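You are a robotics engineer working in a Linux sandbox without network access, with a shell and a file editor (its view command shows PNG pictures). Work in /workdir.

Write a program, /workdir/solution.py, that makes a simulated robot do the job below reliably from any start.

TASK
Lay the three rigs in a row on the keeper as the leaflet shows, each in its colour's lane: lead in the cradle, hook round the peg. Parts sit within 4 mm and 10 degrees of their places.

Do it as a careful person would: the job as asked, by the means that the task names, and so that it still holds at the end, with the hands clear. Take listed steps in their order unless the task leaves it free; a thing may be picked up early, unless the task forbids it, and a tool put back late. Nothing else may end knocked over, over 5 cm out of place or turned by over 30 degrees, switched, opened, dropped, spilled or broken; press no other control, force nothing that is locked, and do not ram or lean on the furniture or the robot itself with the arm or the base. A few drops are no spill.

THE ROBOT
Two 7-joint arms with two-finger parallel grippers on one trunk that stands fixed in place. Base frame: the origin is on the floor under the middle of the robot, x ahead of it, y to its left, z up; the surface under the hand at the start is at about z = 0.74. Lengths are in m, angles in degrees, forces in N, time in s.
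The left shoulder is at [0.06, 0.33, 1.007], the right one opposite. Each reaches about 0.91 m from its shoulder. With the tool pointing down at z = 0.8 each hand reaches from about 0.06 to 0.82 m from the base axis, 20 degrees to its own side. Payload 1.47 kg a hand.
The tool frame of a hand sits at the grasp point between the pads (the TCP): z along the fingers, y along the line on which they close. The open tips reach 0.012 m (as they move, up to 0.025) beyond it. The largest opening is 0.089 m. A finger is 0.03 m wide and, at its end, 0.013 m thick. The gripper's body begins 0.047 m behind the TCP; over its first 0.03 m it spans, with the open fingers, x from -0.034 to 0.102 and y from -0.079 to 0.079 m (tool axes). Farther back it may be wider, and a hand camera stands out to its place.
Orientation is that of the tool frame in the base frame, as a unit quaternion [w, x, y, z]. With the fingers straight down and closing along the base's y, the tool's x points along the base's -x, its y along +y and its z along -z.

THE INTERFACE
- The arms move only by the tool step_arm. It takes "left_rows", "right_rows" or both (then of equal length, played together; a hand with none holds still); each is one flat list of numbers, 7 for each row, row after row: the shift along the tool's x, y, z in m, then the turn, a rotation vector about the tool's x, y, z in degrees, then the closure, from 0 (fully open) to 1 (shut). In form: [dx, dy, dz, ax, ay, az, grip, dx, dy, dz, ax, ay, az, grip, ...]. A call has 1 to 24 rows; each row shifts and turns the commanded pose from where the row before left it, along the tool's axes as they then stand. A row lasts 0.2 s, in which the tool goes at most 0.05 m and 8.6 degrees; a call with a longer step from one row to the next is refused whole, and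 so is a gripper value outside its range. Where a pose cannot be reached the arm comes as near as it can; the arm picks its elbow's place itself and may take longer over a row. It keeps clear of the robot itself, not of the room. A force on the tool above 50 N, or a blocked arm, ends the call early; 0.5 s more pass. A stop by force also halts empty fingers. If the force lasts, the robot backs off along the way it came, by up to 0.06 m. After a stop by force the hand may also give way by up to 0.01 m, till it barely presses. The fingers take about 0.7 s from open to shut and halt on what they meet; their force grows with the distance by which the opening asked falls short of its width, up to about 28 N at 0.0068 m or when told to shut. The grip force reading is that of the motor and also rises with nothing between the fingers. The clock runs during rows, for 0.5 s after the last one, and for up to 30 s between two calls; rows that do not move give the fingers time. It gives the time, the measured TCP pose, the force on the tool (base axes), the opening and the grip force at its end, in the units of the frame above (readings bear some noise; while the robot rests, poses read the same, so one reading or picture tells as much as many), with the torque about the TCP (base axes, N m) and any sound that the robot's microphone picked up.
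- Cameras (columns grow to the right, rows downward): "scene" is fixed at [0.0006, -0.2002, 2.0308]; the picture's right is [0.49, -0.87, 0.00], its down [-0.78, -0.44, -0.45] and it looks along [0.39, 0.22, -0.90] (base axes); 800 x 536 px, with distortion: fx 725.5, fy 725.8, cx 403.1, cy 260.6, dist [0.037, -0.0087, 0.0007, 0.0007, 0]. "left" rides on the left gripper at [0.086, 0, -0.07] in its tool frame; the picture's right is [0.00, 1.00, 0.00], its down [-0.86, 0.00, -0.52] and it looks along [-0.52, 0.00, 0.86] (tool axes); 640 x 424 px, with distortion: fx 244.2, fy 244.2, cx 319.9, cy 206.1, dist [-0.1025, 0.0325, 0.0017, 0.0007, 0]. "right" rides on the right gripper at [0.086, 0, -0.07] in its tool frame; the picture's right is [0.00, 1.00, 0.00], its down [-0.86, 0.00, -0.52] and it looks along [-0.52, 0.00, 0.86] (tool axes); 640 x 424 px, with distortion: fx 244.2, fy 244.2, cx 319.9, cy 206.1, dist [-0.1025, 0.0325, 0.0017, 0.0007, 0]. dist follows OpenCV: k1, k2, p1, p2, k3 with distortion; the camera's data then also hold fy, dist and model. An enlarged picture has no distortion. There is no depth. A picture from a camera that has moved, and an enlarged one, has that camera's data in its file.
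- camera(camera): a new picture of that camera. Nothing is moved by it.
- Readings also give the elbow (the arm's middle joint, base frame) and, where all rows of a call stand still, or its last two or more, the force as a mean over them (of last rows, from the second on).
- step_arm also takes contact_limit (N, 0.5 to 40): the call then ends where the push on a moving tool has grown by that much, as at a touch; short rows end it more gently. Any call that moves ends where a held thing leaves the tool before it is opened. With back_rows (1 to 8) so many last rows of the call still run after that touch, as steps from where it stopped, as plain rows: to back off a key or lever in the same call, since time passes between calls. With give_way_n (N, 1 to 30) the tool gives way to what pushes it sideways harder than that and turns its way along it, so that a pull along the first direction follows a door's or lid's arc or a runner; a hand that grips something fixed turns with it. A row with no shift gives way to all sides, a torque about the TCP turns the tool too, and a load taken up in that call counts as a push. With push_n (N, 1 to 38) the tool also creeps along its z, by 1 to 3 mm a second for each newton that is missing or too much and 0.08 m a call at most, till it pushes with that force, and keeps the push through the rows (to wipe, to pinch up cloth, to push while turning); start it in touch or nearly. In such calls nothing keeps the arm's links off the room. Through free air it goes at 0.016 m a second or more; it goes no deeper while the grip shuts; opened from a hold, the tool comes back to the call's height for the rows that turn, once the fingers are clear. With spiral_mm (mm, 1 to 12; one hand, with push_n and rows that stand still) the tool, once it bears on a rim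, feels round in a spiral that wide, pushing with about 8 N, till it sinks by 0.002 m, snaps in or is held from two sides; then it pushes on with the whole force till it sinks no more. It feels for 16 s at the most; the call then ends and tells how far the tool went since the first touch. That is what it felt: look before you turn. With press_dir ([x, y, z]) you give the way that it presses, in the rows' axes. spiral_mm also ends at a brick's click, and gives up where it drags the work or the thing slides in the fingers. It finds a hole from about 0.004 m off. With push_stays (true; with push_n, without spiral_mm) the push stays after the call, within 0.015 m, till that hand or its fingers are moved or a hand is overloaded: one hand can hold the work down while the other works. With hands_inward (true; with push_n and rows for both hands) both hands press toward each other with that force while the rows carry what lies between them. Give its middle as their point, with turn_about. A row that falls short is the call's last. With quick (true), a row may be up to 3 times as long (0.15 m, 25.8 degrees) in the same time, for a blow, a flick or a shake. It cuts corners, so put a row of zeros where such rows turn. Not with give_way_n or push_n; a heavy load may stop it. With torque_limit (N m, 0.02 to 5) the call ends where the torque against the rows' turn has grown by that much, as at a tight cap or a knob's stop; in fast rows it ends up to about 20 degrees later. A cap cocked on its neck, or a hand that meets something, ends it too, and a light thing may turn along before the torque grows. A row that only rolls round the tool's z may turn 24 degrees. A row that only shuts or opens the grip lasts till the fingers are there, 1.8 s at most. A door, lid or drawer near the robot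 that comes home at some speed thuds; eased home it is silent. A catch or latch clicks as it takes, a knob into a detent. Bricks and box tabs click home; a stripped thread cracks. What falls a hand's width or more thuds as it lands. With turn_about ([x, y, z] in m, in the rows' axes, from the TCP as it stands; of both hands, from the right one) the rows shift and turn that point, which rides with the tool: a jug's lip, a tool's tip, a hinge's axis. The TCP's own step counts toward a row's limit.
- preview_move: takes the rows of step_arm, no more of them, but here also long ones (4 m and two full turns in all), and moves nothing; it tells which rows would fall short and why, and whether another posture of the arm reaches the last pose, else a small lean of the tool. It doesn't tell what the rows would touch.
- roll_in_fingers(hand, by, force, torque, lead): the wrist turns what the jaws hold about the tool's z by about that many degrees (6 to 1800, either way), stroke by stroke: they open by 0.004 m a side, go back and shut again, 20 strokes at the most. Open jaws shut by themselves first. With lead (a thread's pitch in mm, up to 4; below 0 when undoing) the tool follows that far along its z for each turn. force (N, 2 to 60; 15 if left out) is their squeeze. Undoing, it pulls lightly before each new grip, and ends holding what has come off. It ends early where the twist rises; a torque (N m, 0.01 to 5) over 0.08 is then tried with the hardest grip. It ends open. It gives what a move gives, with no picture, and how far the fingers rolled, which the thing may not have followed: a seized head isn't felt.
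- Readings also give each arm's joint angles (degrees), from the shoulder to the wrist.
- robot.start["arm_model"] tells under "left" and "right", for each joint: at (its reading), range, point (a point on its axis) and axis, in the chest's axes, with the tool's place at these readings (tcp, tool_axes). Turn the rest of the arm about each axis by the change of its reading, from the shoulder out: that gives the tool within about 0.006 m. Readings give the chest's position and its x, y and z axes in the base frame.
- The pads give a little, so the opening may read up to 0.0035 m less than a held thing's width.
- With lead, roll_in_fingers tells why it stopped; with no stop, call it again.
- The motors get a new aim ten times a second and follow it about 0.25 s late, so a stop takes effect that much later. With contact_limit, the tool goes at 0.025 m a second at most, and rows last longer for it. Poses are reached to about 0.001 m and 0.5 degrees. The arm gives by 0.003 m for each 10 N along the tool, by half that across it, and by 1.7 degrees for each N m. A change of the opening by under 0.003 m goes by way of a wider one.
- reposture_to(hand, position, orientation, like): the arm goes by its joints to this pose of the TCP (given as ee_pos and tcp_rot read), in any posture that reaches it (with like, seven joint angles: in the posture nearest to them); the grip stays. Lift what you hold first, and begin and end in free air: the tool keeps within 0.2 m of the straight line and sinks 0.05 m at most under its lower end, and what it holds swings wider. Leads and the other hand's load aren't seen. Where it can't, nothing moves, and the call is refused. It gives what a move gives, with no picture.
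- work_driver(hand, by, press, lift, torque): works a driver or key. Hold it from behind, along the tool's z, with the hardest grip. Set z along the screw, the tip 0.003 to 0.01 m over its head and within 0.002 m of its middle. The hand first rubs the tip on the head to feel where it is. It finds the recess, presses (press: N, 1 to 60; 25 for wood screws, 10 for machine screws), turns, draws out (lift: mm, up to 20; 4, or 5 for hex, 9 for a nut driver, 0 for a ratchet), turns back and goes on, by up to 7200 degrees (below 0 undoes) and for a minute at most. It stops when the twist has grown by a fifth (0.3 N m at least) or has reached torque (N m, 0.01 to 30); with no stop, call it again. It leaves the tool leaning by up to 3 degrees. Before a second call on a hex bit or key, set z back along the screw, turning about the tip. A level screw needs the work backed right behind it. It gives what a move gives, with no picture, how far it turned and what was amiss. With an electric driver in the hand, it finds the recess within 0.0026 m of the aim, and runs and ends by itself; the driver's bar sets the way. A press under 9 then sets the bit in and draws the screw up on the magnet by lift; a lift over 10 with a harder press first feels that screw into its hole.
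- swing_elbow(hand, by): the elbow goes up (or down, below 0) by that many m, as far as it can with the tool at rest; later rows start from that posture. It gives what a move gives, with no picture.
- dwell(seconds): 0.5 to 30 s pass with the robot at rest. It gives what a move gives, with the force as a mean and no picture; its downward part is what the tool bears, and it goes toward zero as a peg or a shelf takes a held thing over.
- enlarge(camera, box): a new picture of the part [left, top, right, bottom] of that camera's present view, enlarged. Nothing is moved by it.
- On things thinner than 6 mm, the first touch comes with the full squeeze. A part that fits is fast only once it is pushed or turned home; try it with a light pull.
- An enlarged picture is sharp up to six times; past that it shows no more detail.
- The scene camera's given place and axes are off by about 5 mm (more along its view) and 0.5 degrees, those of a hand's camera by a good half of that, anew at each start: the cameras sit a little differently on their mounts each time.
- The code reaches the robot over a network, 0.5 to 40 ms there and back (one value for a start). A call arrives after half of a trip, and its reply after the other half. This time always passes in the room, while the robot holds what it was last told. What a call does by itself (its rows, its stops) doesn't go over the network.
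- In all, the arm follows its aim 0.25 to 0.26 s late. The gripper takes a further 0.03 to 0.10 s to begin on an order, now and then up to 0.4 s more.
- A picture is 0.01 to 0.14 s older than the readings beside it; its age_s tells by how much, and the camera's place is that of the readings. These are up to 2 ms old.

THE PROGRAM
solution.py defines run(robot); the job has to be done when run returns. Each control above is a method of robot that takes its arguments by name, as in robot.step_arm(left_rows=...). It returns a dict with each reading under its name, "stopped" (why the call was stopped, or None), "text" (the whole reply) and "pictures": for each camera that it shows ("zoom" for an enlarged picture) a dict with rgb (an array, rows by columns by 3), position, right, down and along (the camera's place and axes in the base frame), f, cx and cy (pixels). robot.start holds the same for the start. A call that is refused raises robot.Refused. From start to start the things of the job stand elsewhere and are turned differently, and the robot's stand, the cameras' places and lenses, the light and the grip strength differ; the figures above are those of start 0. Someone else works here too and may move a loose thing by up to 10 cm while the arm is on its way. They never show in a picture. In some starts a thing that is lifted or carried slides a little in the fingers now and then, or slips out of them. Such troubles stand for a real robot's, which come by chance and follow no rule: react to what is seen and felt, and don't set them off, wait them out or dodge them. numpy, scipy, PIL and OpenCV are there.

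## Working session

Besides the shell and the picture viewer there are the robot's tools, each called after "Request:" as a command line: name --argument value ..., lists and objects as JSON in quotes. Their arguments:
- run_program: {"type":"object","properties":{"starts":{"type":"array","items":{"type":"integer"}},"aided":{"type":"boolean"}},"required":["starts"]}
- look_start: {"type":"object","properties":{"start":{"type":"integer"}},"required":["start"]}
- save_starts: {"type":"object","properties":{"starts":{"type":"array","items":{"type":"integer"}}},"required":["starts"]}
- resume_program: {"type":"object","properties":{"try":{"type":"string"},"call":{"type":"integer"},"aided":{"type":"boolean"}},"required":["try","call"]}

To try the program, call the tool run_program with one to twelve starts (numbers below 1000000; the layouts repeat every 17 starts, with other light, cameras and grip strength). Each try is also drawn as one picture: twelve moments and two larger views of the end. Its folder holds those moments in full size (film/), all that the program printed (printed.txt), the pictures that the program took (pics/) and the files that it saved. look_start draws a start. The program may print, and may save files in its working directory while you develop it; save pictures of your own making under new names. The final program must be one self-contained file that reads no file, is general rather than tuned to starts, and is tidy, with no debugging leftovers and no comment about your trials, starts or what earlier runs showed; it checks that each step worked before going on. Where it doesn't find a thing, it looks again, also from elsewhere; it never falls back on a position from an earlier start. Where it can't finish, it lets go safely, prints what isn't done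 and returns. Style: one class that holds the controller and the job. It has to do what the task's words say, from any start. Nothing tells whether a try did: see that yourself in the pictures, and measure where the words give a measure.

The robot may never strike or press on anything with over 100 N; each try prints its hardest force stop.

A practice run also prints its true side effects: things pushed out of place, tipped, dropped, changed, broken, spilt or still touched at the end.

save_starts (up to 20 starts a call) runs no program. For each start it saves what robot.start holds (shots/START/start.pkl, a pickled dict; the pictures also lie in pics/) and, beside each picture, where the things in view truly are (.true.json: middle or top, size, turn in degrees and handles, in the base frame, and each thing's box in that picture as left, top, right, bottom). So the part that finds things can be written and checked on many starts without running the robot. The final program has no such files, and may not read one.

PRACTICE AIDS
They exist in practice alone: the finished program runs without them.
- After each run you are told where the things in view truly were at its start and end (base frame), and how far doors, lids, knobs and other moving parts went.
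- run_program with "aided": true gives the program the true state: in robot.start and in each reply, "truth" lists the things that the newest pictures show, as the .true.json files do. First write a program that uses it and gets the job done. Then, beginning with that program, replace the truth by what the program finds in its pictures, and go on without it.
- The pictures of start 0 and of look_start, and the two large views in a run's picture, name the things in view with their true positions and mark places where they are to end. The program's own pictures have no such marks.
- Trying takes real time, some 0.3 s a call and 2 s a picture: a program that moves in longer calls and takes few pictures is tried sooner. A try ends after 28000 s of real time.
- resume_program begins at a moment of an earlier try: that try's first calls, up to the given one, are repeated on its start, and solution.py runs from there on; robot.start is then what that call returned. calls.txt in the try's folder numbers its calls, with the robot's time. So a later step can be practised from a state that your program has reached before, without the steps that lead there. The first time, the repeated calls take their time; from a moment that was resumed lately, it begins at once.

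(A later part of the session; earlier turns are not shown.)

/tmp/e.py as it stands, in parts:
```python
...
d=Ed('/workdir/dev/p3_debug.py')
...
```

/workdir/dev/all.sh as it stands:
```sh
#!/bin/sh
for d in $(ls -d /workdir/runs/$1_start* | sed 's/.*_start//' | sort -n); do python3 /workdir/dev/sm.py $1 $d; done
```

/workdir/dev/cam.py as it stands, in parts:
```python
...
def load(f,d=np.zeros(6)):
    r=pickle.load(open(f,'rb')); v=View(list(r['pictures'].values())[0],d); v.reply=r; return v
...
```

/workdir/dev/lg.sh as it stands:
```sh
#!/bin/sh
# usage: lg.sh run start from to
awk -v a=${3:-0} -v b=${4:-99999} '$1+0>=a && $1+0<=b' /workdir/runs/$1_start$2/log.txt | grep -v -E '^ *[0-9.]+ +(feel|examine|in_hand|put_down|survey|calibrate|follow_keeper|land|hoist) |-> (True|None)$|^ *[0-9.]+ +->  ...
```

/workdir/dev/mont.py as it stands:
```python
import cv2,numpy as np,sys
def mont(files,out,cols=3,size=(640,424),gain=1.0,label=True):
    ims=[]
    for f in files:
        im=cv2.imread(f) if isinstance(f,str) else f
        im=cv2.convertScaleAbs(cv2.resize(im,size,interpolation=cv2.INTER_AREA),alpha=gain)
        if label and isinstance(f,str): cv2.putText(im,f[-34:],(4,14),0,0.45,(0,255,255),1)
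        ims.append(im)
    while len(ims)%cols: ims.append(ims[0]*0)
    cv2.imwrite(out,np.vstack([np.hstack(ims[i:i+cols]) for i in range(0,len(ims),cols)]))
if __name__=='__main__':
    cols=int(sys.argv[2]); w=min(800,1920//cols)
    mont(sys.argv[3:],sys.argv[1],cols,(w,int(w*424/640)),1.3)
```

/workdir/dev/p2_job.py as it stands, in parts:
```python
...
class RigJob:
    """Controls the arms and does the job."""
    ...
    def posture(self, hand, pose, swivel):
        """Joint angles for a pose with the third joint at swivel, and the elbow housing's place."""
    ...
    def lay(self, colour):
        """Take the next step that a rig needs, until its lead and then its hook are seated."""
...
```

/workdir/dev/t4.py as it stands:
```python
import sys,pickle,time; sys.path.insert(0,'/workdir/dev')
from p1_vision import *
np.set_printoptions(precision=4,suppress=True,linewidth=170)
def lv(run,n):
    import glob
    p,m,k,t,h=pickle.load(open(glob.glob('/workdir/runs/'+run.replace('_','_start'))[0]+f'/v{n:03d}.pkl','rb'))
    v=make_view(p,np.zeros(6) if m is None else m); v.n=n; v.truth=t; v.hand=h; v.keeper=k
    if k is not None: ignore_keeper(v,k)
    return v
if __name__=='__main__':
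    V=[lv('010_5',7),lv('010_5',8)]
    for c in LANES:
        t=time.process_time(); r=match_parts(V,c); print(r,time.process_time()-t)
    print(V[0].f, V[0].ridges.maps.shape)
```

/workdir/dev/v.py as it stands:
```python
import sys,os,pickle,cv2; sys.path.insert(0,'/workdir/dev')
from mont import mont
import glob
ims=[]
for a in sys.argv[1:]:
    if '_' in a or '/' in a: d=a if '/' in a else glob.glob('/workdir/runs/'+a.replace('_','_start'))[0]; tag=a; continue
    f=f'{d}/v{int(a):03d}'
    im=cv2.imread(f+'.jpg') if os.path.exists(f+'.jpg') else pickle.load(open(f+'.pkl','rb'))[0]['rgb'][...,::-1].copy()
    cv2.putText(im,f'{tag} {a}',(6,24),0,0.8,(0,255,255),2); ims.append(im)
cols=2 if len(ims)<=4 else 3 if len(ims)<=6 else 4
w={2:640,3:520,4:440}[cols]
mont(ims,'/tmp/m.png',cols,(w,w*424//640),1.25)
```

```bash
cd /workdir; dev/all.sh 017
```

```text
4: cal-right |25 survey:r |33 fetch:rh SIDE(v10) shift |62 fetch:rh |118 lead:r ring60/t60 shift |151 fetch:rh |201 lead:r ring0/t0 ok[89 t0] |242 hook:r ok[89 t0] |283 survey:y |291 fetch:yh |351 lead:y ring60/t60 shift |386 fetch:yh |440 lead:y ring0/t0 ok[90 t0] |483 hook:y ok[91 t0] |521 survey:b |529 fetch:bh |586 lead:b ring0/t60 ok[90 t60] |628 hook:b ok[89 t0] BAD(v73)[89 t0] ok[89 t0] ok[90 t0] BAD(v82)[91 t0] ok[90 t60] ok[89 t0] |727 survey:r |736 lead:r ring0/t15 BAD(v96)[91 t26] |773 lead:r MISS(v99) |791 lead:r MISS(v101) |808 fetch:rh MISS(v103) |829 fetch:rh MISS(v105) |846 fetch:rl MISS(v107) |867 fetch:rl MISS(v109) |884 fetch:rh MISS(v111) |904 fetch:rh MISS(v113) |922 fetch:rh MISS(v115) |940 fetch:rh MISS(v117) |958 fetch:rh MISS(v119) |975 fetch:rl MISS(v121) |995 fetch:rl SLIP MISS(v123) |1009 fetch:rh MISS(v125) |1027 fetch:rh MISS(v127) |1045 fetch:rh MISS(v129) |1061 fetch:rh SLIP MISS(v131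) |1077 fetch:rh MISS(v133) |1096 fetch:rl SLIP MISS(v135) |1113 fetch:rl MISS(v137) |1131 fetch:rh MISS(v139) |1152 fetch:rh MISS(v141) |1170 fetch:rh MISS(v143) |1189 fetch:rh MISS(v145) |1207 fetch:rh MISS(v147) |1225 fetch:rl MISS(v149) |1245 fetch:rl MISS(v151) |1263 fetch:rh MISS(v153) |1283 fetch:rh MISS(v155) |1301 hook:y if self.state['clock'] > CAP: raise TimeoutError TimeoutError END 1302
5: cal-right |26 survey:r |34 fetch:rh |93 lead:r ring0/t180 ok[92 t180] |134 hook:r ok[89 t0] |174 survey:y |183 fetch:yh SIDE(v27) shift |212 fetch:yh |265 lead:y ring0/t0 SLIP shift |296 survey:y |304 lead:y STOP:the arm was blocked; t ring60/t58 shift |334 fetch:yh |386 lead:y ring0/t0 ok[89 t0] |423 hook:y ok[90 t0] |461 survey:b |469 fetch:bh |527 lead:b ring60/t120 shift |558 fetch:bh |607 lead:b shift SLIP |630 survey:b |636 lead:b ring60/t60 shift |668 fetch:bh |723 lead:b ring0/t0 ok[91 t0] |760 hook:b roll_over |779 hook:b MISS(v89) |794 hook:b MISS(v91) |806 hook:b MISS(v93) |818 hook:b MISS(v95) |829 hook:b MISS(v97) |841 hook:b MISS(v99) |852 hook:b MISS(v101) |864 fetch:bh MISS(v103) |875 fetch:bh MISS(v105) |887 fetch:bh MISS(v107) |898 fetch:bh MISS(v109) |910 fetch:bl MISS(v111) |933 fetch:bl SLIP MISS(v113) |947 fetch:bh MISS(v115) |965 fetch:bh MISS(v117) |977 fetch:bh MISS(v119) |988 fetch:bh MISS(v121) |1000 fetch:bh MISS(v123) |1012 fetch:bl MISS(v125) |1035 fetch:bl MISS(v127) |1053 fetch:bh MISS(v129) |1070 fetch:bh MISS(v131) ok[90 t180] ok[90 t180] ok[87 t0] ok[89 t0] ok[91 t0] ok[89 t0] BAD(v146)[-61 t15] |1144 hook:b EXAM-NONE(v151) |1162 survey:b |1170 hook:b MISS(v155) |1188 hook:b MISS(v157) |1200 hook:b MISS(v159) |1212 hook:b MISS(v161) |1223 hook:b MISS(v163) |1235 hook:b MISS(v165) |1246 hook:b MISS(v167) |1259 fetch:bh MISS(v169) |1270 fetch:bh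 MISS(v171) |1282 fetch:bh MISS(v173) |1294 fetch:bh MISS(v175) |1306 fetch:bl if self.state['clock'] > CAP: raise TimeoutError TimeoutError END 1313
7: cal-right |25 survey:r |34 fetch:rh |87 lead:r ring0/t0 BAD(v18)[90 t10] |132 lead:r SLIP MISS(v21) |145 lead:r MISS(v23) |169 fetch:rh STOP:the arm was blocked (f |228 lead:r ring-60/t60 shift |261 fetch:rh |311 lead:r ring60/t120 shift |342 fetch:rh |393 lead:r ring0/t180 ok[88 t180] |433 hook:r ok[91 t0] |478 survey:y |486 fetch:yh |545 lead:y SHORT8 MISS(v59) |567 lead:y shift |592 lead:y ring0/t0 ok[87 t0] |631 hook:y MISS(v72) |663 hook:y MISS(v74) |683 hook:y SIDE(v76) shift |711 hook:y roll_over |727 hook:y roll_over |746 hook:y ok[89 t0] |785 survey:b |792 fetch:bh |844 lead:b ring0/t4 ok[89 t0] |882 hook:b ok[89 t0] ok[88 t180] ok[90 t0] ok[87 t0] ok[89 t0] ok[89 t0] ok[89 t0] END 976
16: cal-right |26 survey:r ONLY(lead) |61 fetch:rl |110 fetch:rh |160 lead:r ring0/t7 BAD(v29)[90 t14] |198 lead:r MISS(v32) |212 lead:r MISS(v34) |231 fetch:rh |279 lead:r ring0/t0 ok[90 t0] |316 hook:r roll_over |338 hook:r roll_over |357 hook:r ok[90 t0] |398 survey:y |405 fetch:yh |466 lead:y ring0/t0 ok[90 t0] |504 hook:y ok[91 t0] |542 survey:b |551 fetch:bh |611 lead:b ring0/t180 ok[90 t180] |651 hook:b ok[92 t0] ok[90 t0] ok[90 t0] ok[90 t0] ok[91 t0] ok[89 t180] ok[92 t0] END 745
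```

```bash
cd /workdir; python3 dev/v.py 017_7 18 72 76 017_16 29 017_4 73 82 96 103 017_5 87 89 111 017_7 59; grep -h "fit \[\(17, 18\|72, 73\|81, 82\|28, 29\)\]" runs/017_start7/log.txt runs/017_start4/log.txt runs/017_start16/log.txt | sed -E 's/ +/ /g' | cut -c1-140; grep -h keeper runs/017_start4/log.txt | grep -v follow_ | sed -E 's/ +/ /g; s/\[[^]]*\] \[[^]]*\] ([0-9.]+) /\1 /2' | cut -c1-150
```

```text
 130.6 fit [17, 18] red lead [0.4461 -0.3985 0.7604 269.5 -0.5 -11.3] m0.19 w1.00 TRUE [ 0.447 -0.397 0.761] 90 t10
 754.5 fit [81, 82] yellow hook [0.5538 -0.2523 0.7584 77.0 -2.5 18.8] m0.30 w0.76 TRUE [ 0.5546 -0.2529 0.757 ] 77 t14
 754.5 fit [81, 82] yellow hook [0.5538 -0.2523 0.7585 77.0 -2.5 18.8] m0.30 w0.76 TRUE [ 0.5546 -0.2529 0.757 ] 77 t14
 754.5 fit [81, 82] yellow hook [0.5538 -0.2523 0.7584 77.0 -2.6 18.7] m0.29 w0.76 TRUE [ 0.5546 -0.2529 0.757 ] 77 t14
 249.3 fit [28, 29] red hook [0.3997 -0.2470 0.7572 111.6 -14.5 -10.9] m0.70 w0.16 TRUE [ 0.3986 -0.2462 0.757 ] 97 t14
 249.3 fit [28, 29] red hook [0.3996 -0.2464 0.7574 97.3 -0.7 13.4] m0.38 w0.86 TRUE [ 0.3986 -0.2462 0.757 ] 97 t14
 668.0 fit [72, 73] blue hook [0.4085 -0.1757 0.7604 88.6 1.4 -4.8] m0.30 w0.77 TRUE [ 0.4076 -0.176 0.759 ] 89 t0
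 668.0 fit [72, 73] blue hook [0.4085 -0.1757 0.7605 88.6 1.4 -4.8] m0.29 w0.77 TRUE [ 0.4076 -0.176 0.759 ] 89 t0
 668.0 fit [72, 73] blue hook [0.4092 -0.1740 0.7633 290.8 40.2 24.8] m0.84 w0.35 TRUE [ 0.4076 -0.176 0.759 ] 89 t0
 702.5 fit [81, 82] yellow hook [0.3546 -0.1776 0.7602 91.2 -0.6 -2.6] m0.34 w0.64 TRUE [ 0.354 -0.1774 0.759 ] 91 t0
 702.5 fit [81, 82] yellow hook [0.3546 -0.1776 0.7602 91.2 -0.6 -2.6] m0.34 w0.64 TRUE [ 0.354 -0.1774 0.759 ] 91 t0
 702.5 fit [81, 82] yellow hook [0.3559 -0.1776 0.7616 50.8 -0.3 174.6] m1.87 w0.67 TRUE [ 0.354 -0.1774 0.759 ] 91 t0
 68.4 fit [17, 18] red lead [0.4481 0.0350 0.7562 266.8 -1.7 2.4] m0.12 w1.00 TRUE [0.448 0.037 0.757] 87 t0
 196.7 fit [28, 29] red lead [0.2999 -0.4497 0.7604 90.0 0.1 -11.8] m0.17 w1.00 TRUE [ 0.299 -0.448 0.761] 90 t14
 650.7 fit [81, 82] blue lead [0.4064 -0.4547 0.7601 270.4 -1.2 -0.5] m0.15 w1.00 TRUE [ 0.406 -0.453 0.76 ] 90 t180
 24.7 keeper 6 [0.3540 -0.2805 0.7515 -0.4 0.0 0.0] [2.3 2.9 2.7] [-0.07 0.04 0.21] 0.15 [0.36, -0.28, 0.753]
 93.7 keeper 13 [0.3558 -0.2796 0.7515 -0.5 0.0 0.0] [2.3 2.9 2.7] [-0.07 0.04 0.21] 0.27 [0.36, -0.28, 0.753]
 181.3 keeper 20 [0.3560 -0.2794 0.7515 -0.6 0.0 0.0] [2.3 2.9 2.7] [-0.07 0.04 0.21] 0.30 [0.36, -0.28, 0.753]
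 327.0 keeper 37 [0.3558 -0.2790 0.7515 -0.5 0.0 0.0] [2.3 2.9 2.7] [-0.07 0.04 0.21] 0.32 [0.36, -0.28, 0.753]
 420.4 keeper 44 [0.3556 -0.2799 0.7515 -0.6 0.0 0.0] [2.3 2.9 2.7] [-0.07 0.04 0.21] 0.39 [0.36, -0.28, 0.753]
 563.1 keeper 61 [0.3556 -0.2805 0.7515 -0.4 0.0 0.0] [2.3 2.9 2.7] [-0.07 0.04 0.21] 0.43 [0.36, -0.28, 0.753]
 679.0 keeper 76 [0.3544 -0.2807 0.7515 -0.2 0.0 0.0] [2.3 2.9 2.7] [-0.07 0.04 0.21] 0.38 [0.36, -0.28, 0.753]
 705.5 keeper 83 [0.3535 -0.2803 0.7515 -0.4 0.0 0.0] [2.3 2.9 2.7] [-0.07 0.04 0.21] 0.39 [0.36, -0.28, 0.753]
 773.1 keeper 97 [0.3531 -0.2799 0.7515 -0.6 0.0 0.0] [2.3 2.9 2.7] [-0.07 0.04 0.21] 0.26 [0.359, -0.28, 0.753]
```

View /tmp/m.png

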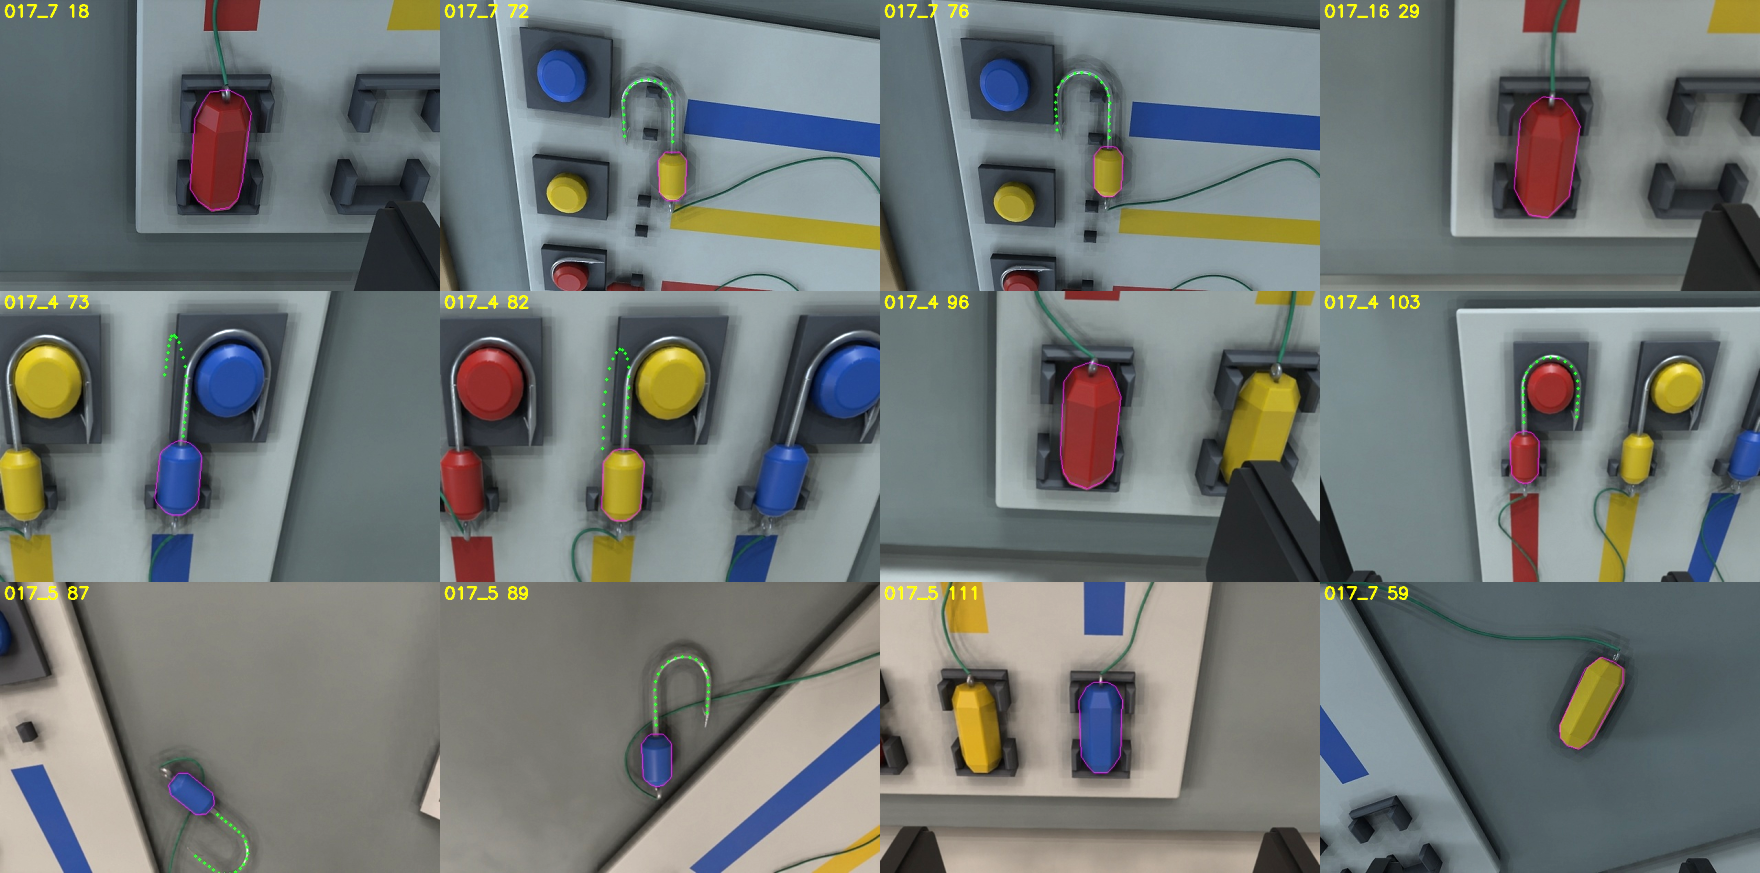

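```bash
cd /workdir; export W=128; dev/lg.sh 017 4 665 728 | grep -v "^[0-9]* keeper"; echo; dev/lg.sh 017 7 175 200;  dev/lg.sh 017 7 545 568; echo; dev/lg.sh 017 5 275 325; grep -h "50 N\|over\| F \[[^]]*[0-9][0-9]\.[0-9]" runs/017_start4/log.txt | head -5 | cut -c1-200; grep -i "stop" runs/017_start4/calls.txt | head
```

```text
668 fit [72, 73] blue hook [.4085 -.1757 .7604 88.6 1.4 -4.8] m0.30 w0.77 TRUE [ .4076 -.176 .759 ] 89 t0
668 fit [72, 73] blue hook [.4085 -.1757 .7605 88.6 1.4 -4.8] m0.29 w0.77 TRUE [ .4076 -.176 .759 ] 89 t0
668 fit [72, 73] blue hook [.4092 -.1740 .7633 290.8 40.2 24.8] m0.84 w0.35 TRUE [ .4076 -.176 .759 ] 89 t0
668 fit [73] blue hook [.4097 -.1740 .7606 303.8 40.2 28.5] m0.81 w0.66 TRUE [ .4076 -.176 .759 ] 89 t0
668 fit [73] blue hook [.4072 -.1739 .7663 75.2 51.9 -124.0] m0.21 w0.84 TRUE [ .4076 -.176 .759 ] 89 t0
668 check red lead
678 follow_keeper
679 -> False
679 check red hook
686 fit [77, 78] red hook [.2994 -.1769 .7596 89.6 -1.8 -3.0] m0.40 w0.91 TRUE [ .2986 -.177 .759 ] 89 t0
686 check yellow lead
694 fit [79, 80] yellow lead [.3532 -.4000 .7606 269.5 0.1 -0.7] m0.22 w1.00 TRUE [ .352 -.398 0.76 ] 90 t0
694 check yellow hook
702 fit [81, 82] yellow hook [.3546 -.1776 .7602 91.2 -0.6 -2.6] m0.34 w0.64 TRUE [ .354 -.1774 .759 ] 91 t0
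702 fit [81, 82] yellow hook [.3546 -.1776 .7602 91.2 -0.6 -2.6] m0.34 w0.64 TRUE [ .354 -.1774 .759 ] 91 t0
702 fit [81, 82] yellow hook [.3559 -.1776 .7616 50.8 -0.3 174.6] m1.87 w0.67 TRUE [ .354 -.1774 .759 ] 91 t0
702 fit [82] yellow hook [.3557 -.1779 .7612 51.6 -4.2 170.6] m1.77 w0.81 TRUE [ .354 -.1774 .759 ] 91 t0
702 fit [82] yellow hook [.3548 -.1790 .7575 91.2 -2.5 -114.7] m0.09 w0.80 TRUE [ .354 -.1774 .759 ] 91 t0
702 follow_keeper
705 -> False
705 check blue lead
715 fit [84, 85] blue lead [.4091 -.4003 .7604 269.5 -1.9 -2.6] m0.29 w1.00 TRUE [ .409 -.398 0.76 ] 90 t60
715 check blue hook
726 fit [86, 87] blue hook [.4087 -.1760 .7597 88.8 2.5 -4.9] m0.32 w0.73 TRUE [ .4076 -.176 .759 ] 89 t0
726 fit [86, 87] blue hook [.4086 -.1765 .7586 90.1 0.1 174.3] m0.23 w0.59 TRUE [ .4076 -.176 .759 ] 89 t0
726 fit [86, 87] blue hook [.4095 -.1736 .7650 296.4 41.1 23.6] m1.32 w0.50 TRUE [ .4076 -.176 .759 ] 89 t0
726 fit [87] blue hook [.4091 -.1731 .7635 302.6 39.2 29.9] m0.78 w0.49 TRUE [ .4076 -.176 .759 ] 89 t0
726 fit [87] blue hook [.4072 -.1739 .7657 74.9 52.4 -124.8] m0.20 w0.79 TRUE [ .4076 -.176 .759 ] 89 t0

179 fit [24, 25] red hook [.5255 -.2449 .7572 67.8 -1.8 12.5] m0.23 w0.71 TRUE [ .526 -.2447 .757 ] 67 t14
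179 fit [24, 25] red hook [.5255 -.2449 .7572 67.8 -1.8 12.5] m0.23 w0.71 TRUE [ .526 -.2447 .757 ] 67 t14
179 fit [24, 25] red hook [.5255 -.2449 .7572 67.8 -1.8 12.5] m0.23 w0.71 TRUE [ .526 -.2447 .757 ] 67 t14
179 fit [25] red hook [.5256 -.2442 .7588 68.0 -5.5 14.2] m0.26 w0.71 TRUE [ .526 -.2447 .757 ] 67 t14
179 fit [25] red hook [.5256 -.2443 .7585 68.0 -5.6 14.1] m0.24 w0.71 TRUE [ .526 -.2447 .757 ] 67 t14
179 pick hook
185 fol touch [.5262 -.2405 .7547 68.1 -0.8 6.8] off [-0.8 -0.4 1.3] F [-0.5, -0.5, 0.8] w .0222 J3 -18.8 cr .000
187 -> [-.0045 .0000 .0022 0.0 -0.7 5.3] 0
187 layout right [.4428 -.3979 .7587 88.9 2.0 3.0] way 92 [ .653 -.405 0.74 ]
552 fit [58, 59] yellow lead [.6745 -.3674 .7489 47.3 -4.4 4.6] m0.13 w1.00 TRUE [ .677 -.367 .748] 45 t0
552 pick lead
567 fol None [.6762 -.3718 .7923 -132.6 2.5 -4.8] off [-1.6 0.6 -8.4] F [-0.1, 0.1, -0.7] w .0245 J3 -20.0 cr .028
567 -> None 0
567 -> False
567 seat_lead yellow

278 -> [.0007 .0000 .0031 0.0 0.7 0.1] 0
281 fit [33] yellow lead [.5109 -.4251 .7875 59.3 -0.9 6.2] m0.18 w1.00 TRUE [ .513 -.422 .787] 60 t0
282 RING 34 0 TRUE [ .513 -.422 .787] 60 t0
285 fol the held thing left th [.4108 -.4120 .8620 60.4 0.1 -0.5] off [ 9.5 0.5 -5.2] F [-1.1, -0.3, 0.7] w .0001 J3 -14.9 cr .0
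285 shift right yellow lead [.0007 .0000 .0031 0.0 0.7 0.1] [.5027 -.3912 .7478 99.9 0.0 0.0]
296 -> False
303 -> {'hook': '[.3817 -.3008 .7621 80.2 0.0 14.2]', 'lead': '[.4994 -.4055 .7472 145.6 -1.5 6.5]'}
303 seat_lead yellow
305 travel right the arm was blocked; t [.4456 -.4286 1.0411 104.2 -12.3 -2.8] off [-49. 25.9 157.1] F [-0.4, -0.5, 0.1] w .0888
309 pick lead
315 -> [.0004 .0000 .0022 0.0 0.5 0.0] 0
318 fit [39] yellow lead [.4980 -.4056 .7877 147.2 -3.8 -4.8] m0.20 w1.00 TRUE [ .496 -.404 .788] 146 t58
319 RING 40 60 TRUE [ .496 -.404 .788] 146 t58
319 shift right yellow lead [.0004 .0000 .0022 0.0 0.5 0.0] [.5027 -.3912 .7478 39.9 0.0 0.0]
```

```bash
cd /workdir; cat > dev/t8.py <<'E'
# how far staged hooks move before they are next examined, and where leads land
import re,sys,glob,numpy as np
for f in sorted(glob.glob(f'/workdir/runs/{sys.argv[1]}_*/log.txt')):
    put={};o=[];lay=None;lo=[]
    L=open(f).read().split('\n')
    for i,l in enumerate(L):
        m=re.search(r'put_down right (\w+) hook \[[^]]*\] \[([^]]*)\]',l)
        if m: put[m[1]]=np.array(m[2].split(),float); mid=[]
        m=re.search(r'(seat_lead|shift)',l)
        if m and put: mid.append(m[1][1])
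        m=re.search(r'fit \[\d+, \d+\] (\w+) hook .*TRUE \[([^]]*)\] (\S+) t(\d+)',l)
        if m and m[1] in put:
            p=put.pop(m[1]); t=np.array(m[2].split(),float); o.append(f"{m[1][0]}{''.join(mid)}({(t[0]-p[0])*1000:.0f},{(t[1]-p[1])*1000:.0f},{(float(m[3])-p[3]+180)%360-180:.0f}°,t{m[4]})")
        m=re.search(r'layout right \[([^]]*)\] way (\S+) \[([^]]*)\]',l)
        if m: lay=(np.array(m[1].split(),float),float(m[2]),np.array(m[3].split(),float))
        m=re.search(r'fit \[\d+, \d+\] (\w+) lead .*TRUE \[([^]]*)\] (\S+) t(\d+)',l)
        if m and lay and lay[1]>0:
            t=np.array(m[2].split(),float); w=np.radians(lay[1]); d=t[:2]-lay[2][:2]-0.032*np.array([np.cos(w),np.sin(w)])
            lo.append(f"[{lay[0][3]+lay[0][5]:.0f}->{lay[1]:.0f}: {d[0]*1000:.0f},{d[1]*1000:.0f},{m[3]}°,t{m[4]}]"); lay=None
    print(f.split('/')[-2],' '.join(o)); print('    ',' '.join(lo))
E
python3 dev/t8.py 017
```

```text
017_start16 reee(3,-7,34°,t166) re(-8,27,-87°,t166) ye(-1,5,-12°,t14) be(40,-6,67°,t9)
     [90->90: 2,-2,89°,t0] [94->94: 1,-3,94°,t0] [148->148: -3,3,138°,t0] [345->150: -15,2,157°,t180]
017_start4 r(1,2,-2°,t7) reh(2,2,3°,t14) re(18,4,17°,t14) yeh(8,-13,-58°,t14) ye(-1,1,-5°,t14) be(-0,4,-10°,t14)
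     [-163->70: -17,10,74°,t60] [100->100: -13,-2,96°,t0] [162->150: -5,2,150°,t60] [100->100: -9,-4,98°,t0] [63->70: 8,14,73°,t60]
017_start5 re(-0,1,-3°,t14) y(-16,-3,-48°,t14) yeheh(7,26,-45°,t14) ye(1,8,-10°,t14) beh(0,-17,-23°,t16) beheh(2,13,-147°,t15) be(-13,-18,-131°,t42)
     [-9->150: -2,-5,150°,t180] [50->70: 10,-0,60°,t0] [100->100: -17,1,99°,t0] [272->92: 3,4,80°,t120] [100->100: -10,0,97°,t180] [100->100: -14,-1,97°,t0]
017_start7 reee(-3,5,-13°,t14) reh(0,4,-10°,t14) reh(2,-0,-1°,t14) re(21,18,65°,t14) yeehe(-0,52,-73°,t166) y(-1,3,-5°,t166) be(0,1,-6°,t14)
     [162->150: 8,21,149°,t0] [92->92: 14,5,71°,t60] [99->99: 7,3,102°,t120] [99->99: -8,-1,106°,t180] [28->69: 28,7,45°,t0] [19->69: 4,-1,66°,t0]
```

```bash
cd /workdir; grep -h "blocked" runs/017_start*/log.txt | sed -E 's/ +/ /g' | cut -c1-260; grep -B3 -A3 "blocked" runs/017_start7/log.txt | sed -E 's/ +/ /g' | cut -c1-200; grep -h RING runs/017_start4/log.txt | tail -2; python3 dev/v.py 017_4 74 75 65 017_7 60 61 017_16 7 8 017_5 151; python3 - <<'E'
import sys; sys.path.insert(0,'/workdir/dev')
from t4 import *
for n in (35,36): print(lv('017_5',n).hand)
E
```

```text
 305.1 travel right the arm was blocked; t [0.4456 -0.4286 1.0411 104.2 -12.3 -2.8] off [-49. 25.9 157.1] F [-0.4, -0.5, 0.1] w 0.0888 J3 -6.5 cr 0.000
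 203.6 travel right the arm was blocked (f [0.4418 -0.3756 1.0537 89.8 -0.1 -0.2] off [-1.3 -1.7 2.7] F [-0.5, -1.0, -1.4] w 0.0139 J3 -16.5 cr 0.076
 187.5 -> [-0.0045 0.0000 0.0022 0.0 -0.7 5.3] 0
 187.5 layout right [0.4428 -0.3979 0.7587 88.9 2.0 3.0] way 92 [ 0.653 -0.405 0.74 ]
 187.5 hoist right red hook [-0.0045 0.0000 0.0022 0.0 -0.7 5.3] 89.67561553497099 .
 203.6 travel right the arm was blocked (f [0.4418 -0.3756 1.0537 89.8 -0.1 -0.2] off [-1.3 -1.7 2.7] F [-0.5, -1.0, -1.4] w 0.0139 J3 -16.5 cr 0.076
 206.9 -> True
 206.9 follow_keeper
 207.8 keeper 26 [0.5004 -0.2784 0.7517 -1.2 0.0 0.0] [-0.7 -2.3 -1.4] [-0.24 -0.04 0.15] 0.30 [0.507, -0.28, 0.753]
 607.3   RING 65 0 TRUE [ 0.513 -0.363  0.788] 72 t60
 752.9   RING 93 0 TRUE [ 0.296 -0.362  0.798] 93 t15
[  0.4131  -0.2696   1.0978  89.9385 -14.7826  -0.1554]
[  0.4128  -0.4097   1.0976  89.9385 -14.7826  -0.1554]
```

View /tmp/m.png

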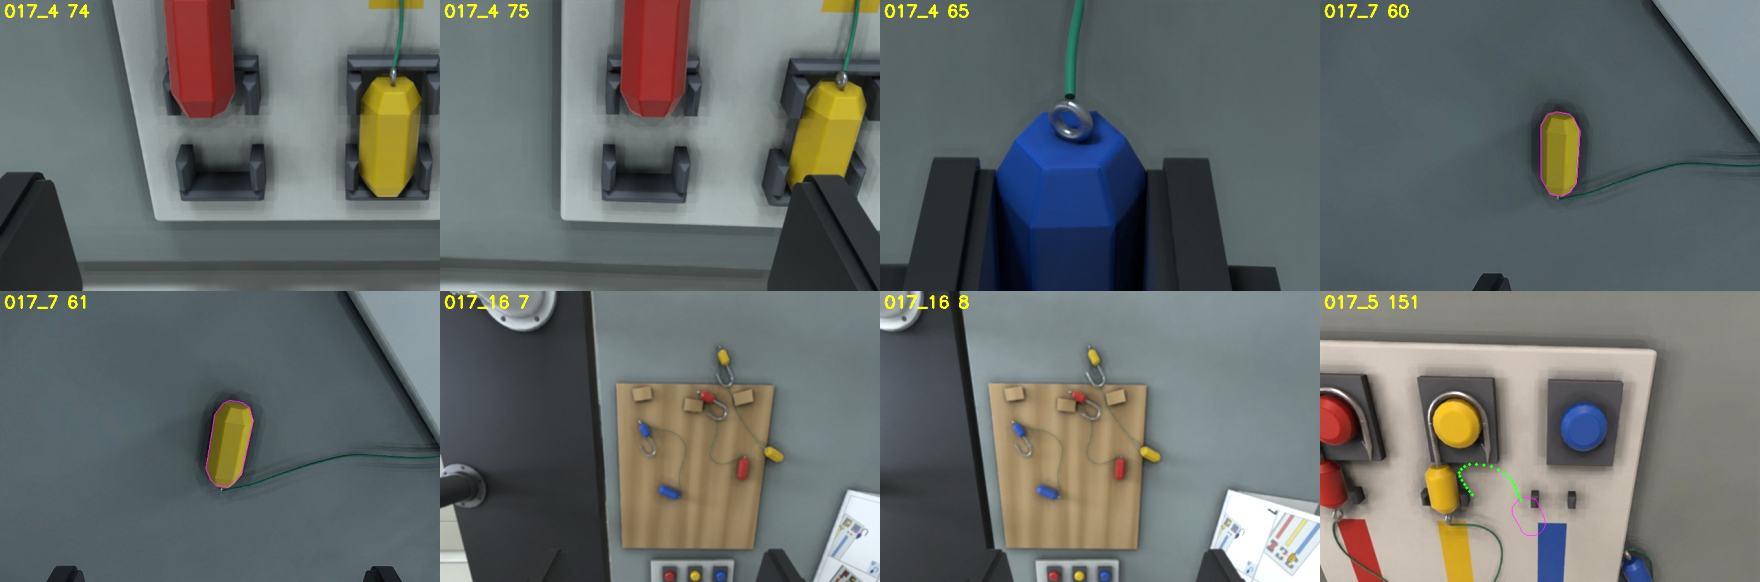

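```bash
cd /workdir; for s in 4 5 7 16; do echo $s $(grep -h " cr 0.0[6-9]\| cr 0.1" runs/017_start$s/log.txt | sed -E 's/ +/ /g; s/^ //' | sed -E 's/^([0-9]+)\.. (.).* \[0(.[0-9]{2})[0-9]* -0(.[0-9]{2})[0-9]* ([0-9].[0-9]{2})[0-9]* ([-0-9]+)\.[^]]*\] off.*J3 ([-0-9]+).* cr 0(.*)/\1\2(\3,\4,\5,\6)J\7:\8/' | head -24); done; grep -h "F \[" runs/017_start4/log.txt | awk -F'F \\[' '{split($2,a,/[],]/); if (a[1]^2+a[2]^2+a[3]^2>64) print}' | sed -E 's/ +/ /g' | cut -c1-170 | head; W=130 dev/lg.sh 017 4 240 283; python3 dev/v.py 017_4 26 28 37 30
```

```text
4 222t(.48,.37,0.78,94)J21:.078 338f(.34,.26,0.87,89)J-8:.095 355f(.49,.40,0.80,149)J2:.068 443t(.46,.39,0.88,99)J-13:.063 447f(.46,.39,0.88,99)J-13:.063 462t(.49,.37,0.78,96)J20:.080 609t(.51,.36,0.78,72)J23:.083
5
7 127f(.47,.36,0.88,89)J-26:.067 144f(.44,.39,0.77,89)J-5:.061 157f(.44,.40,0.77,88)J-0:.062 159f(.44,.40,0.76,88)J-0:.064 160f(.44,.40,0.76,88)J-0:.064 161f(.44,.40,0.76,88)J-0:.064 162f(.44,.40,0.76,88)J-0:.064 203t(.44,.37,1.05,89)J-16:.076 415f(.44,.38,0.80,88)J-29:.063 425f(.44,.39,0.80,88)J-29:.063 429f(.47,.36,0.88,88)J-26:.067 952f(.46,.36,0.88,88)J-25:.069
16
241 fit [26, 27] red lead [.2984 -.3995 .7601 268.0 -0.2 0.5] m0.20 w1.00 TRUE [ .298 -.397 0.76 ] 89 t0
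241 seat_hook red
249 fit [28, 29] red hook [.3997 -.2470 .7572 111.6 -14.5 -10.9] m0.70 w0.16 TRUE [ .3986 -.2462 .757 ] 97 t14
249 fit [28, 29] red hook [.3996 -.2464 .7574 97.3 -0.7 13.4] m0.38 w0.86 TRUE [ .3986 -.2462 .757 ] 97 t14
249 pick hook
255 -> [.0018 .0000 .0014 0.0 -0.3 6.5] 0
265 set_in red hook [.0018 .0000 .0014 0.0 -0.3 6.5]
269 fit [30] red hook [.3016 -.1749 .7800 90.2 4.1 3.6] m0.69 w0.90 TRUE [ .3009 -.1742 0.78 ] 90 t7
272 fol touch [.2998 -.1784 .7678 89.3 8.2 -6.2] off [0.8 0.1 7.3] F [0.7, -0.5, 0.5] w .0141 J3 45.8 cr .000
275 check red hook
```

View /tmp/m.png

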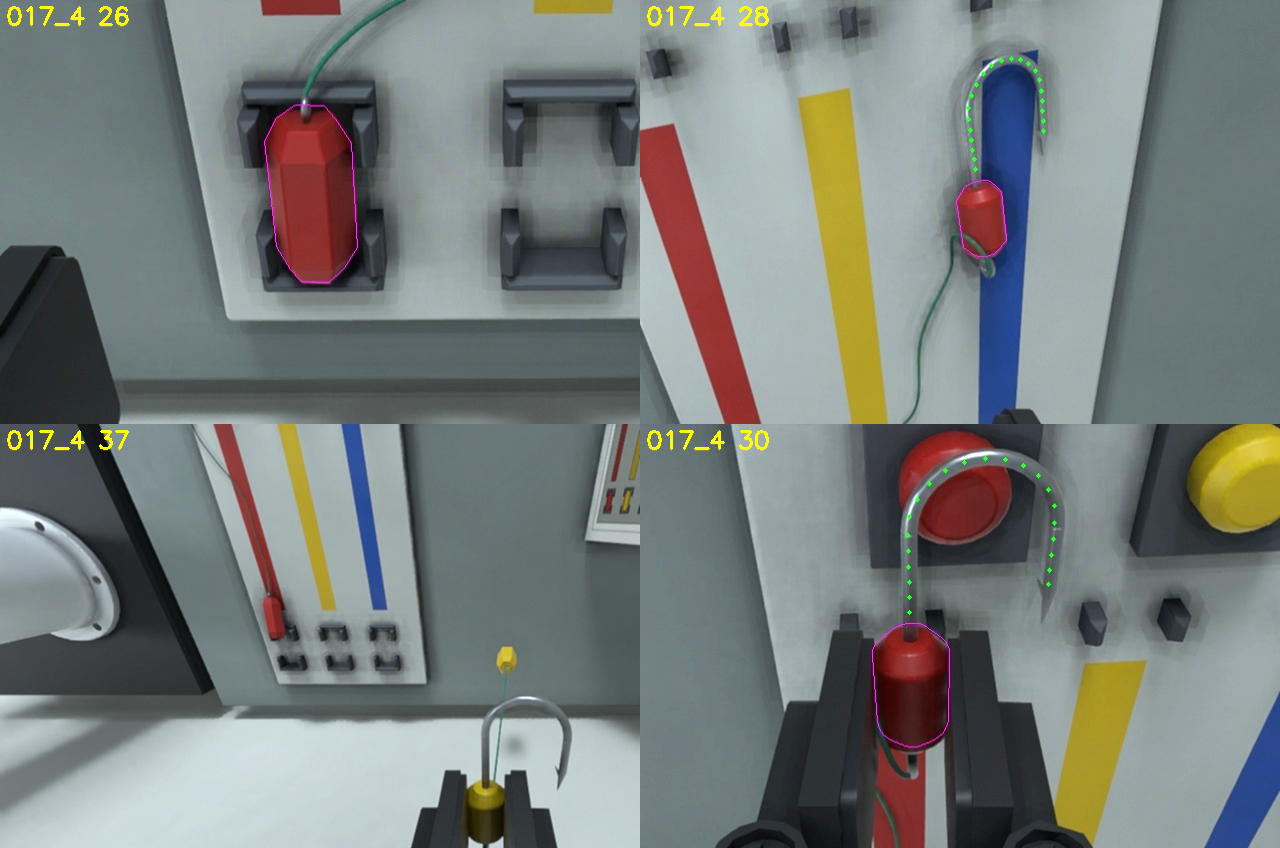

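```bash
cd /workdir; cat > dev/t9.py <<'E'
import sys,pickle,numpy as np
sys.path.insert(0,'/workdir')
src=open('/workdir/dev/p1_vision.py').read()+open('/workdir/dev/p2_job.py').read(); exec(src)
np.set_printoptions(precision=3,suppress=True,linewidth=170)
def job(s):
    st=pickle.load(open(f'/workdir/shots/{s}/start.pkl','rb')); return RigJob(SimpleNamespace(start=st))
if __name__=='__main__':
    j=job(7); print(np.array(j.model['right']['point'])+j.chest, np.array(j.model['right']['axis']), j.model['right']['at'])
    for p in ([.34,-.26,.87],[.30,-.395,.77],[.30,-.395,1.05],[.30,-.18,.77],[.45,-.395,.77],[.45,-.395,.88],[.44,-.375,1.05],[.49,-.37,.78],[.51,-.39,1.05],[.56,-.395,.77],[.66,-.38,.77],[.66,-.39,1.05]):
        o=[]
        for s in (-60,-45,-30,-15,0,15,30,45,60):
            q,h=j.posture('right',np.r_[p,90,0,0],s); o.append(f'{h[1]*1000:5.0f}')
        print(p,' '.join(o),'J2',j.posture('right',np.r_[p,90,0,0],0)[0][1].round())
E
python3 dev/t9.py; grep -n "reposture\|stop" runs/017_start4/calls.txt | wc -l; awk '$2>195 && $2<208' runs/017_start7/calls.txt | tr '\n' ';'
```

```text
[[ 0.06  -0.33   1.007]
 [ 0.06  -0.33   1.007]
 [ 0.022 -0.38   1.293]
 [ 0.068 -0.356  1.303]
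 [ 0.371 -0.19   1.243]
 [ 0.371 -0.19   1.243]
 [ 0.437 -0.152  1.146]] [[ 0.     0.     1.   ]
 [-0.798  0.603  0.   ]
 [-0.128 -0.17   0.977]
 [-0.466  0.88   0.092]
 [ 0.798  0.463 -0.385]
 [-0.501  0.865  0.   ]
 [-0.    -0.    -1.   ]] [52.94, -12.28, -25.57, 123.87, -5.71, 67.35, -149.92]
[0.34, -0.26, 0.87]  -632  -580  -533  -492  -453  -411  -362  -292  -152 J2 -31.0
[0.3, -0.395, 0.77]  -532  -491  -460  -434  -409  -382  -351  -313  -254 J2 -24.0
[0.3, -0.395, 1.05]  -601  -630  -576  -471  -382  -289  -168  -106  -410 J2 -45.0
[0.3, -0.18, 0.77]  -522  -490  -467  -447  -429  -410  -390  -363  -325 J2 -15.0
[0.45, -0.395, 0.77]  -397  -416  -427  -435  -441  -448  -455  -465  -483 J2 5.0
[0.45, -0.395, 0.88]  -510  -477  -457  -442  -429  -416  -401  -379  -341 J2 -10.0
[0.44, -0.375, 1.05]  -589  -532  -485  -453  -424  -395  -359  -300  -205 J2 -19.0
[0.49, -0.37, 0.78]  -357  -392  -412  -426  -438  -450  -464  -482  -513 J2 9.0
[0.51, -0.39, 1.05]  -476  -457  -447  -439  -433  -426  -419  -408  -386 J2 -5.0
[0.56, -0.395, 0.77]  -291  -351  -392  -423  -449  -474  -502  -534  -574 J2 21.0
[0.66, -0.38, 0.77]  -271  -326  -373  -413  -448  -480  -511  -540  -563 J2 37.0
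[0.66, -0.39, 1.05]  -352  -383  -408  -429  -448  -465  -480  -493  -502 J2 28.0
72
150 199.7 s step_arm;151 201.3 s reposture_to;152 203.6 s reposture_to;153 206.9 s step_arm;154 207.8 s step_arm;155 207.8 s enlarge;
```

```bash
cd /workdir; ls runs/017_start7/film runs/017_start4/film | tr '\n' ' '; python3 dev/mont.py /tmp/m.png 2 runs/017_start7/film/0[35]* 2>&1 | tail -1
```

```text
runs/017_start4/film: 00_0s.png 01_48s.png 02_85s.png 03_139s.png 04_225s.png 05_313s.png 06_479s.png 07_623s.png 08_771s.png 09_950s.png 10_1110s.png 11_1302s.png  runs/017_start7/film: 00_0s.png 01_37s.png 02_77s.png 03_115s.png 04_160s.png 05_224s.png 06_347s.png 07_481s.png 08_630s.png 09_739s.png 10_865s.png 11_981s.png 
```

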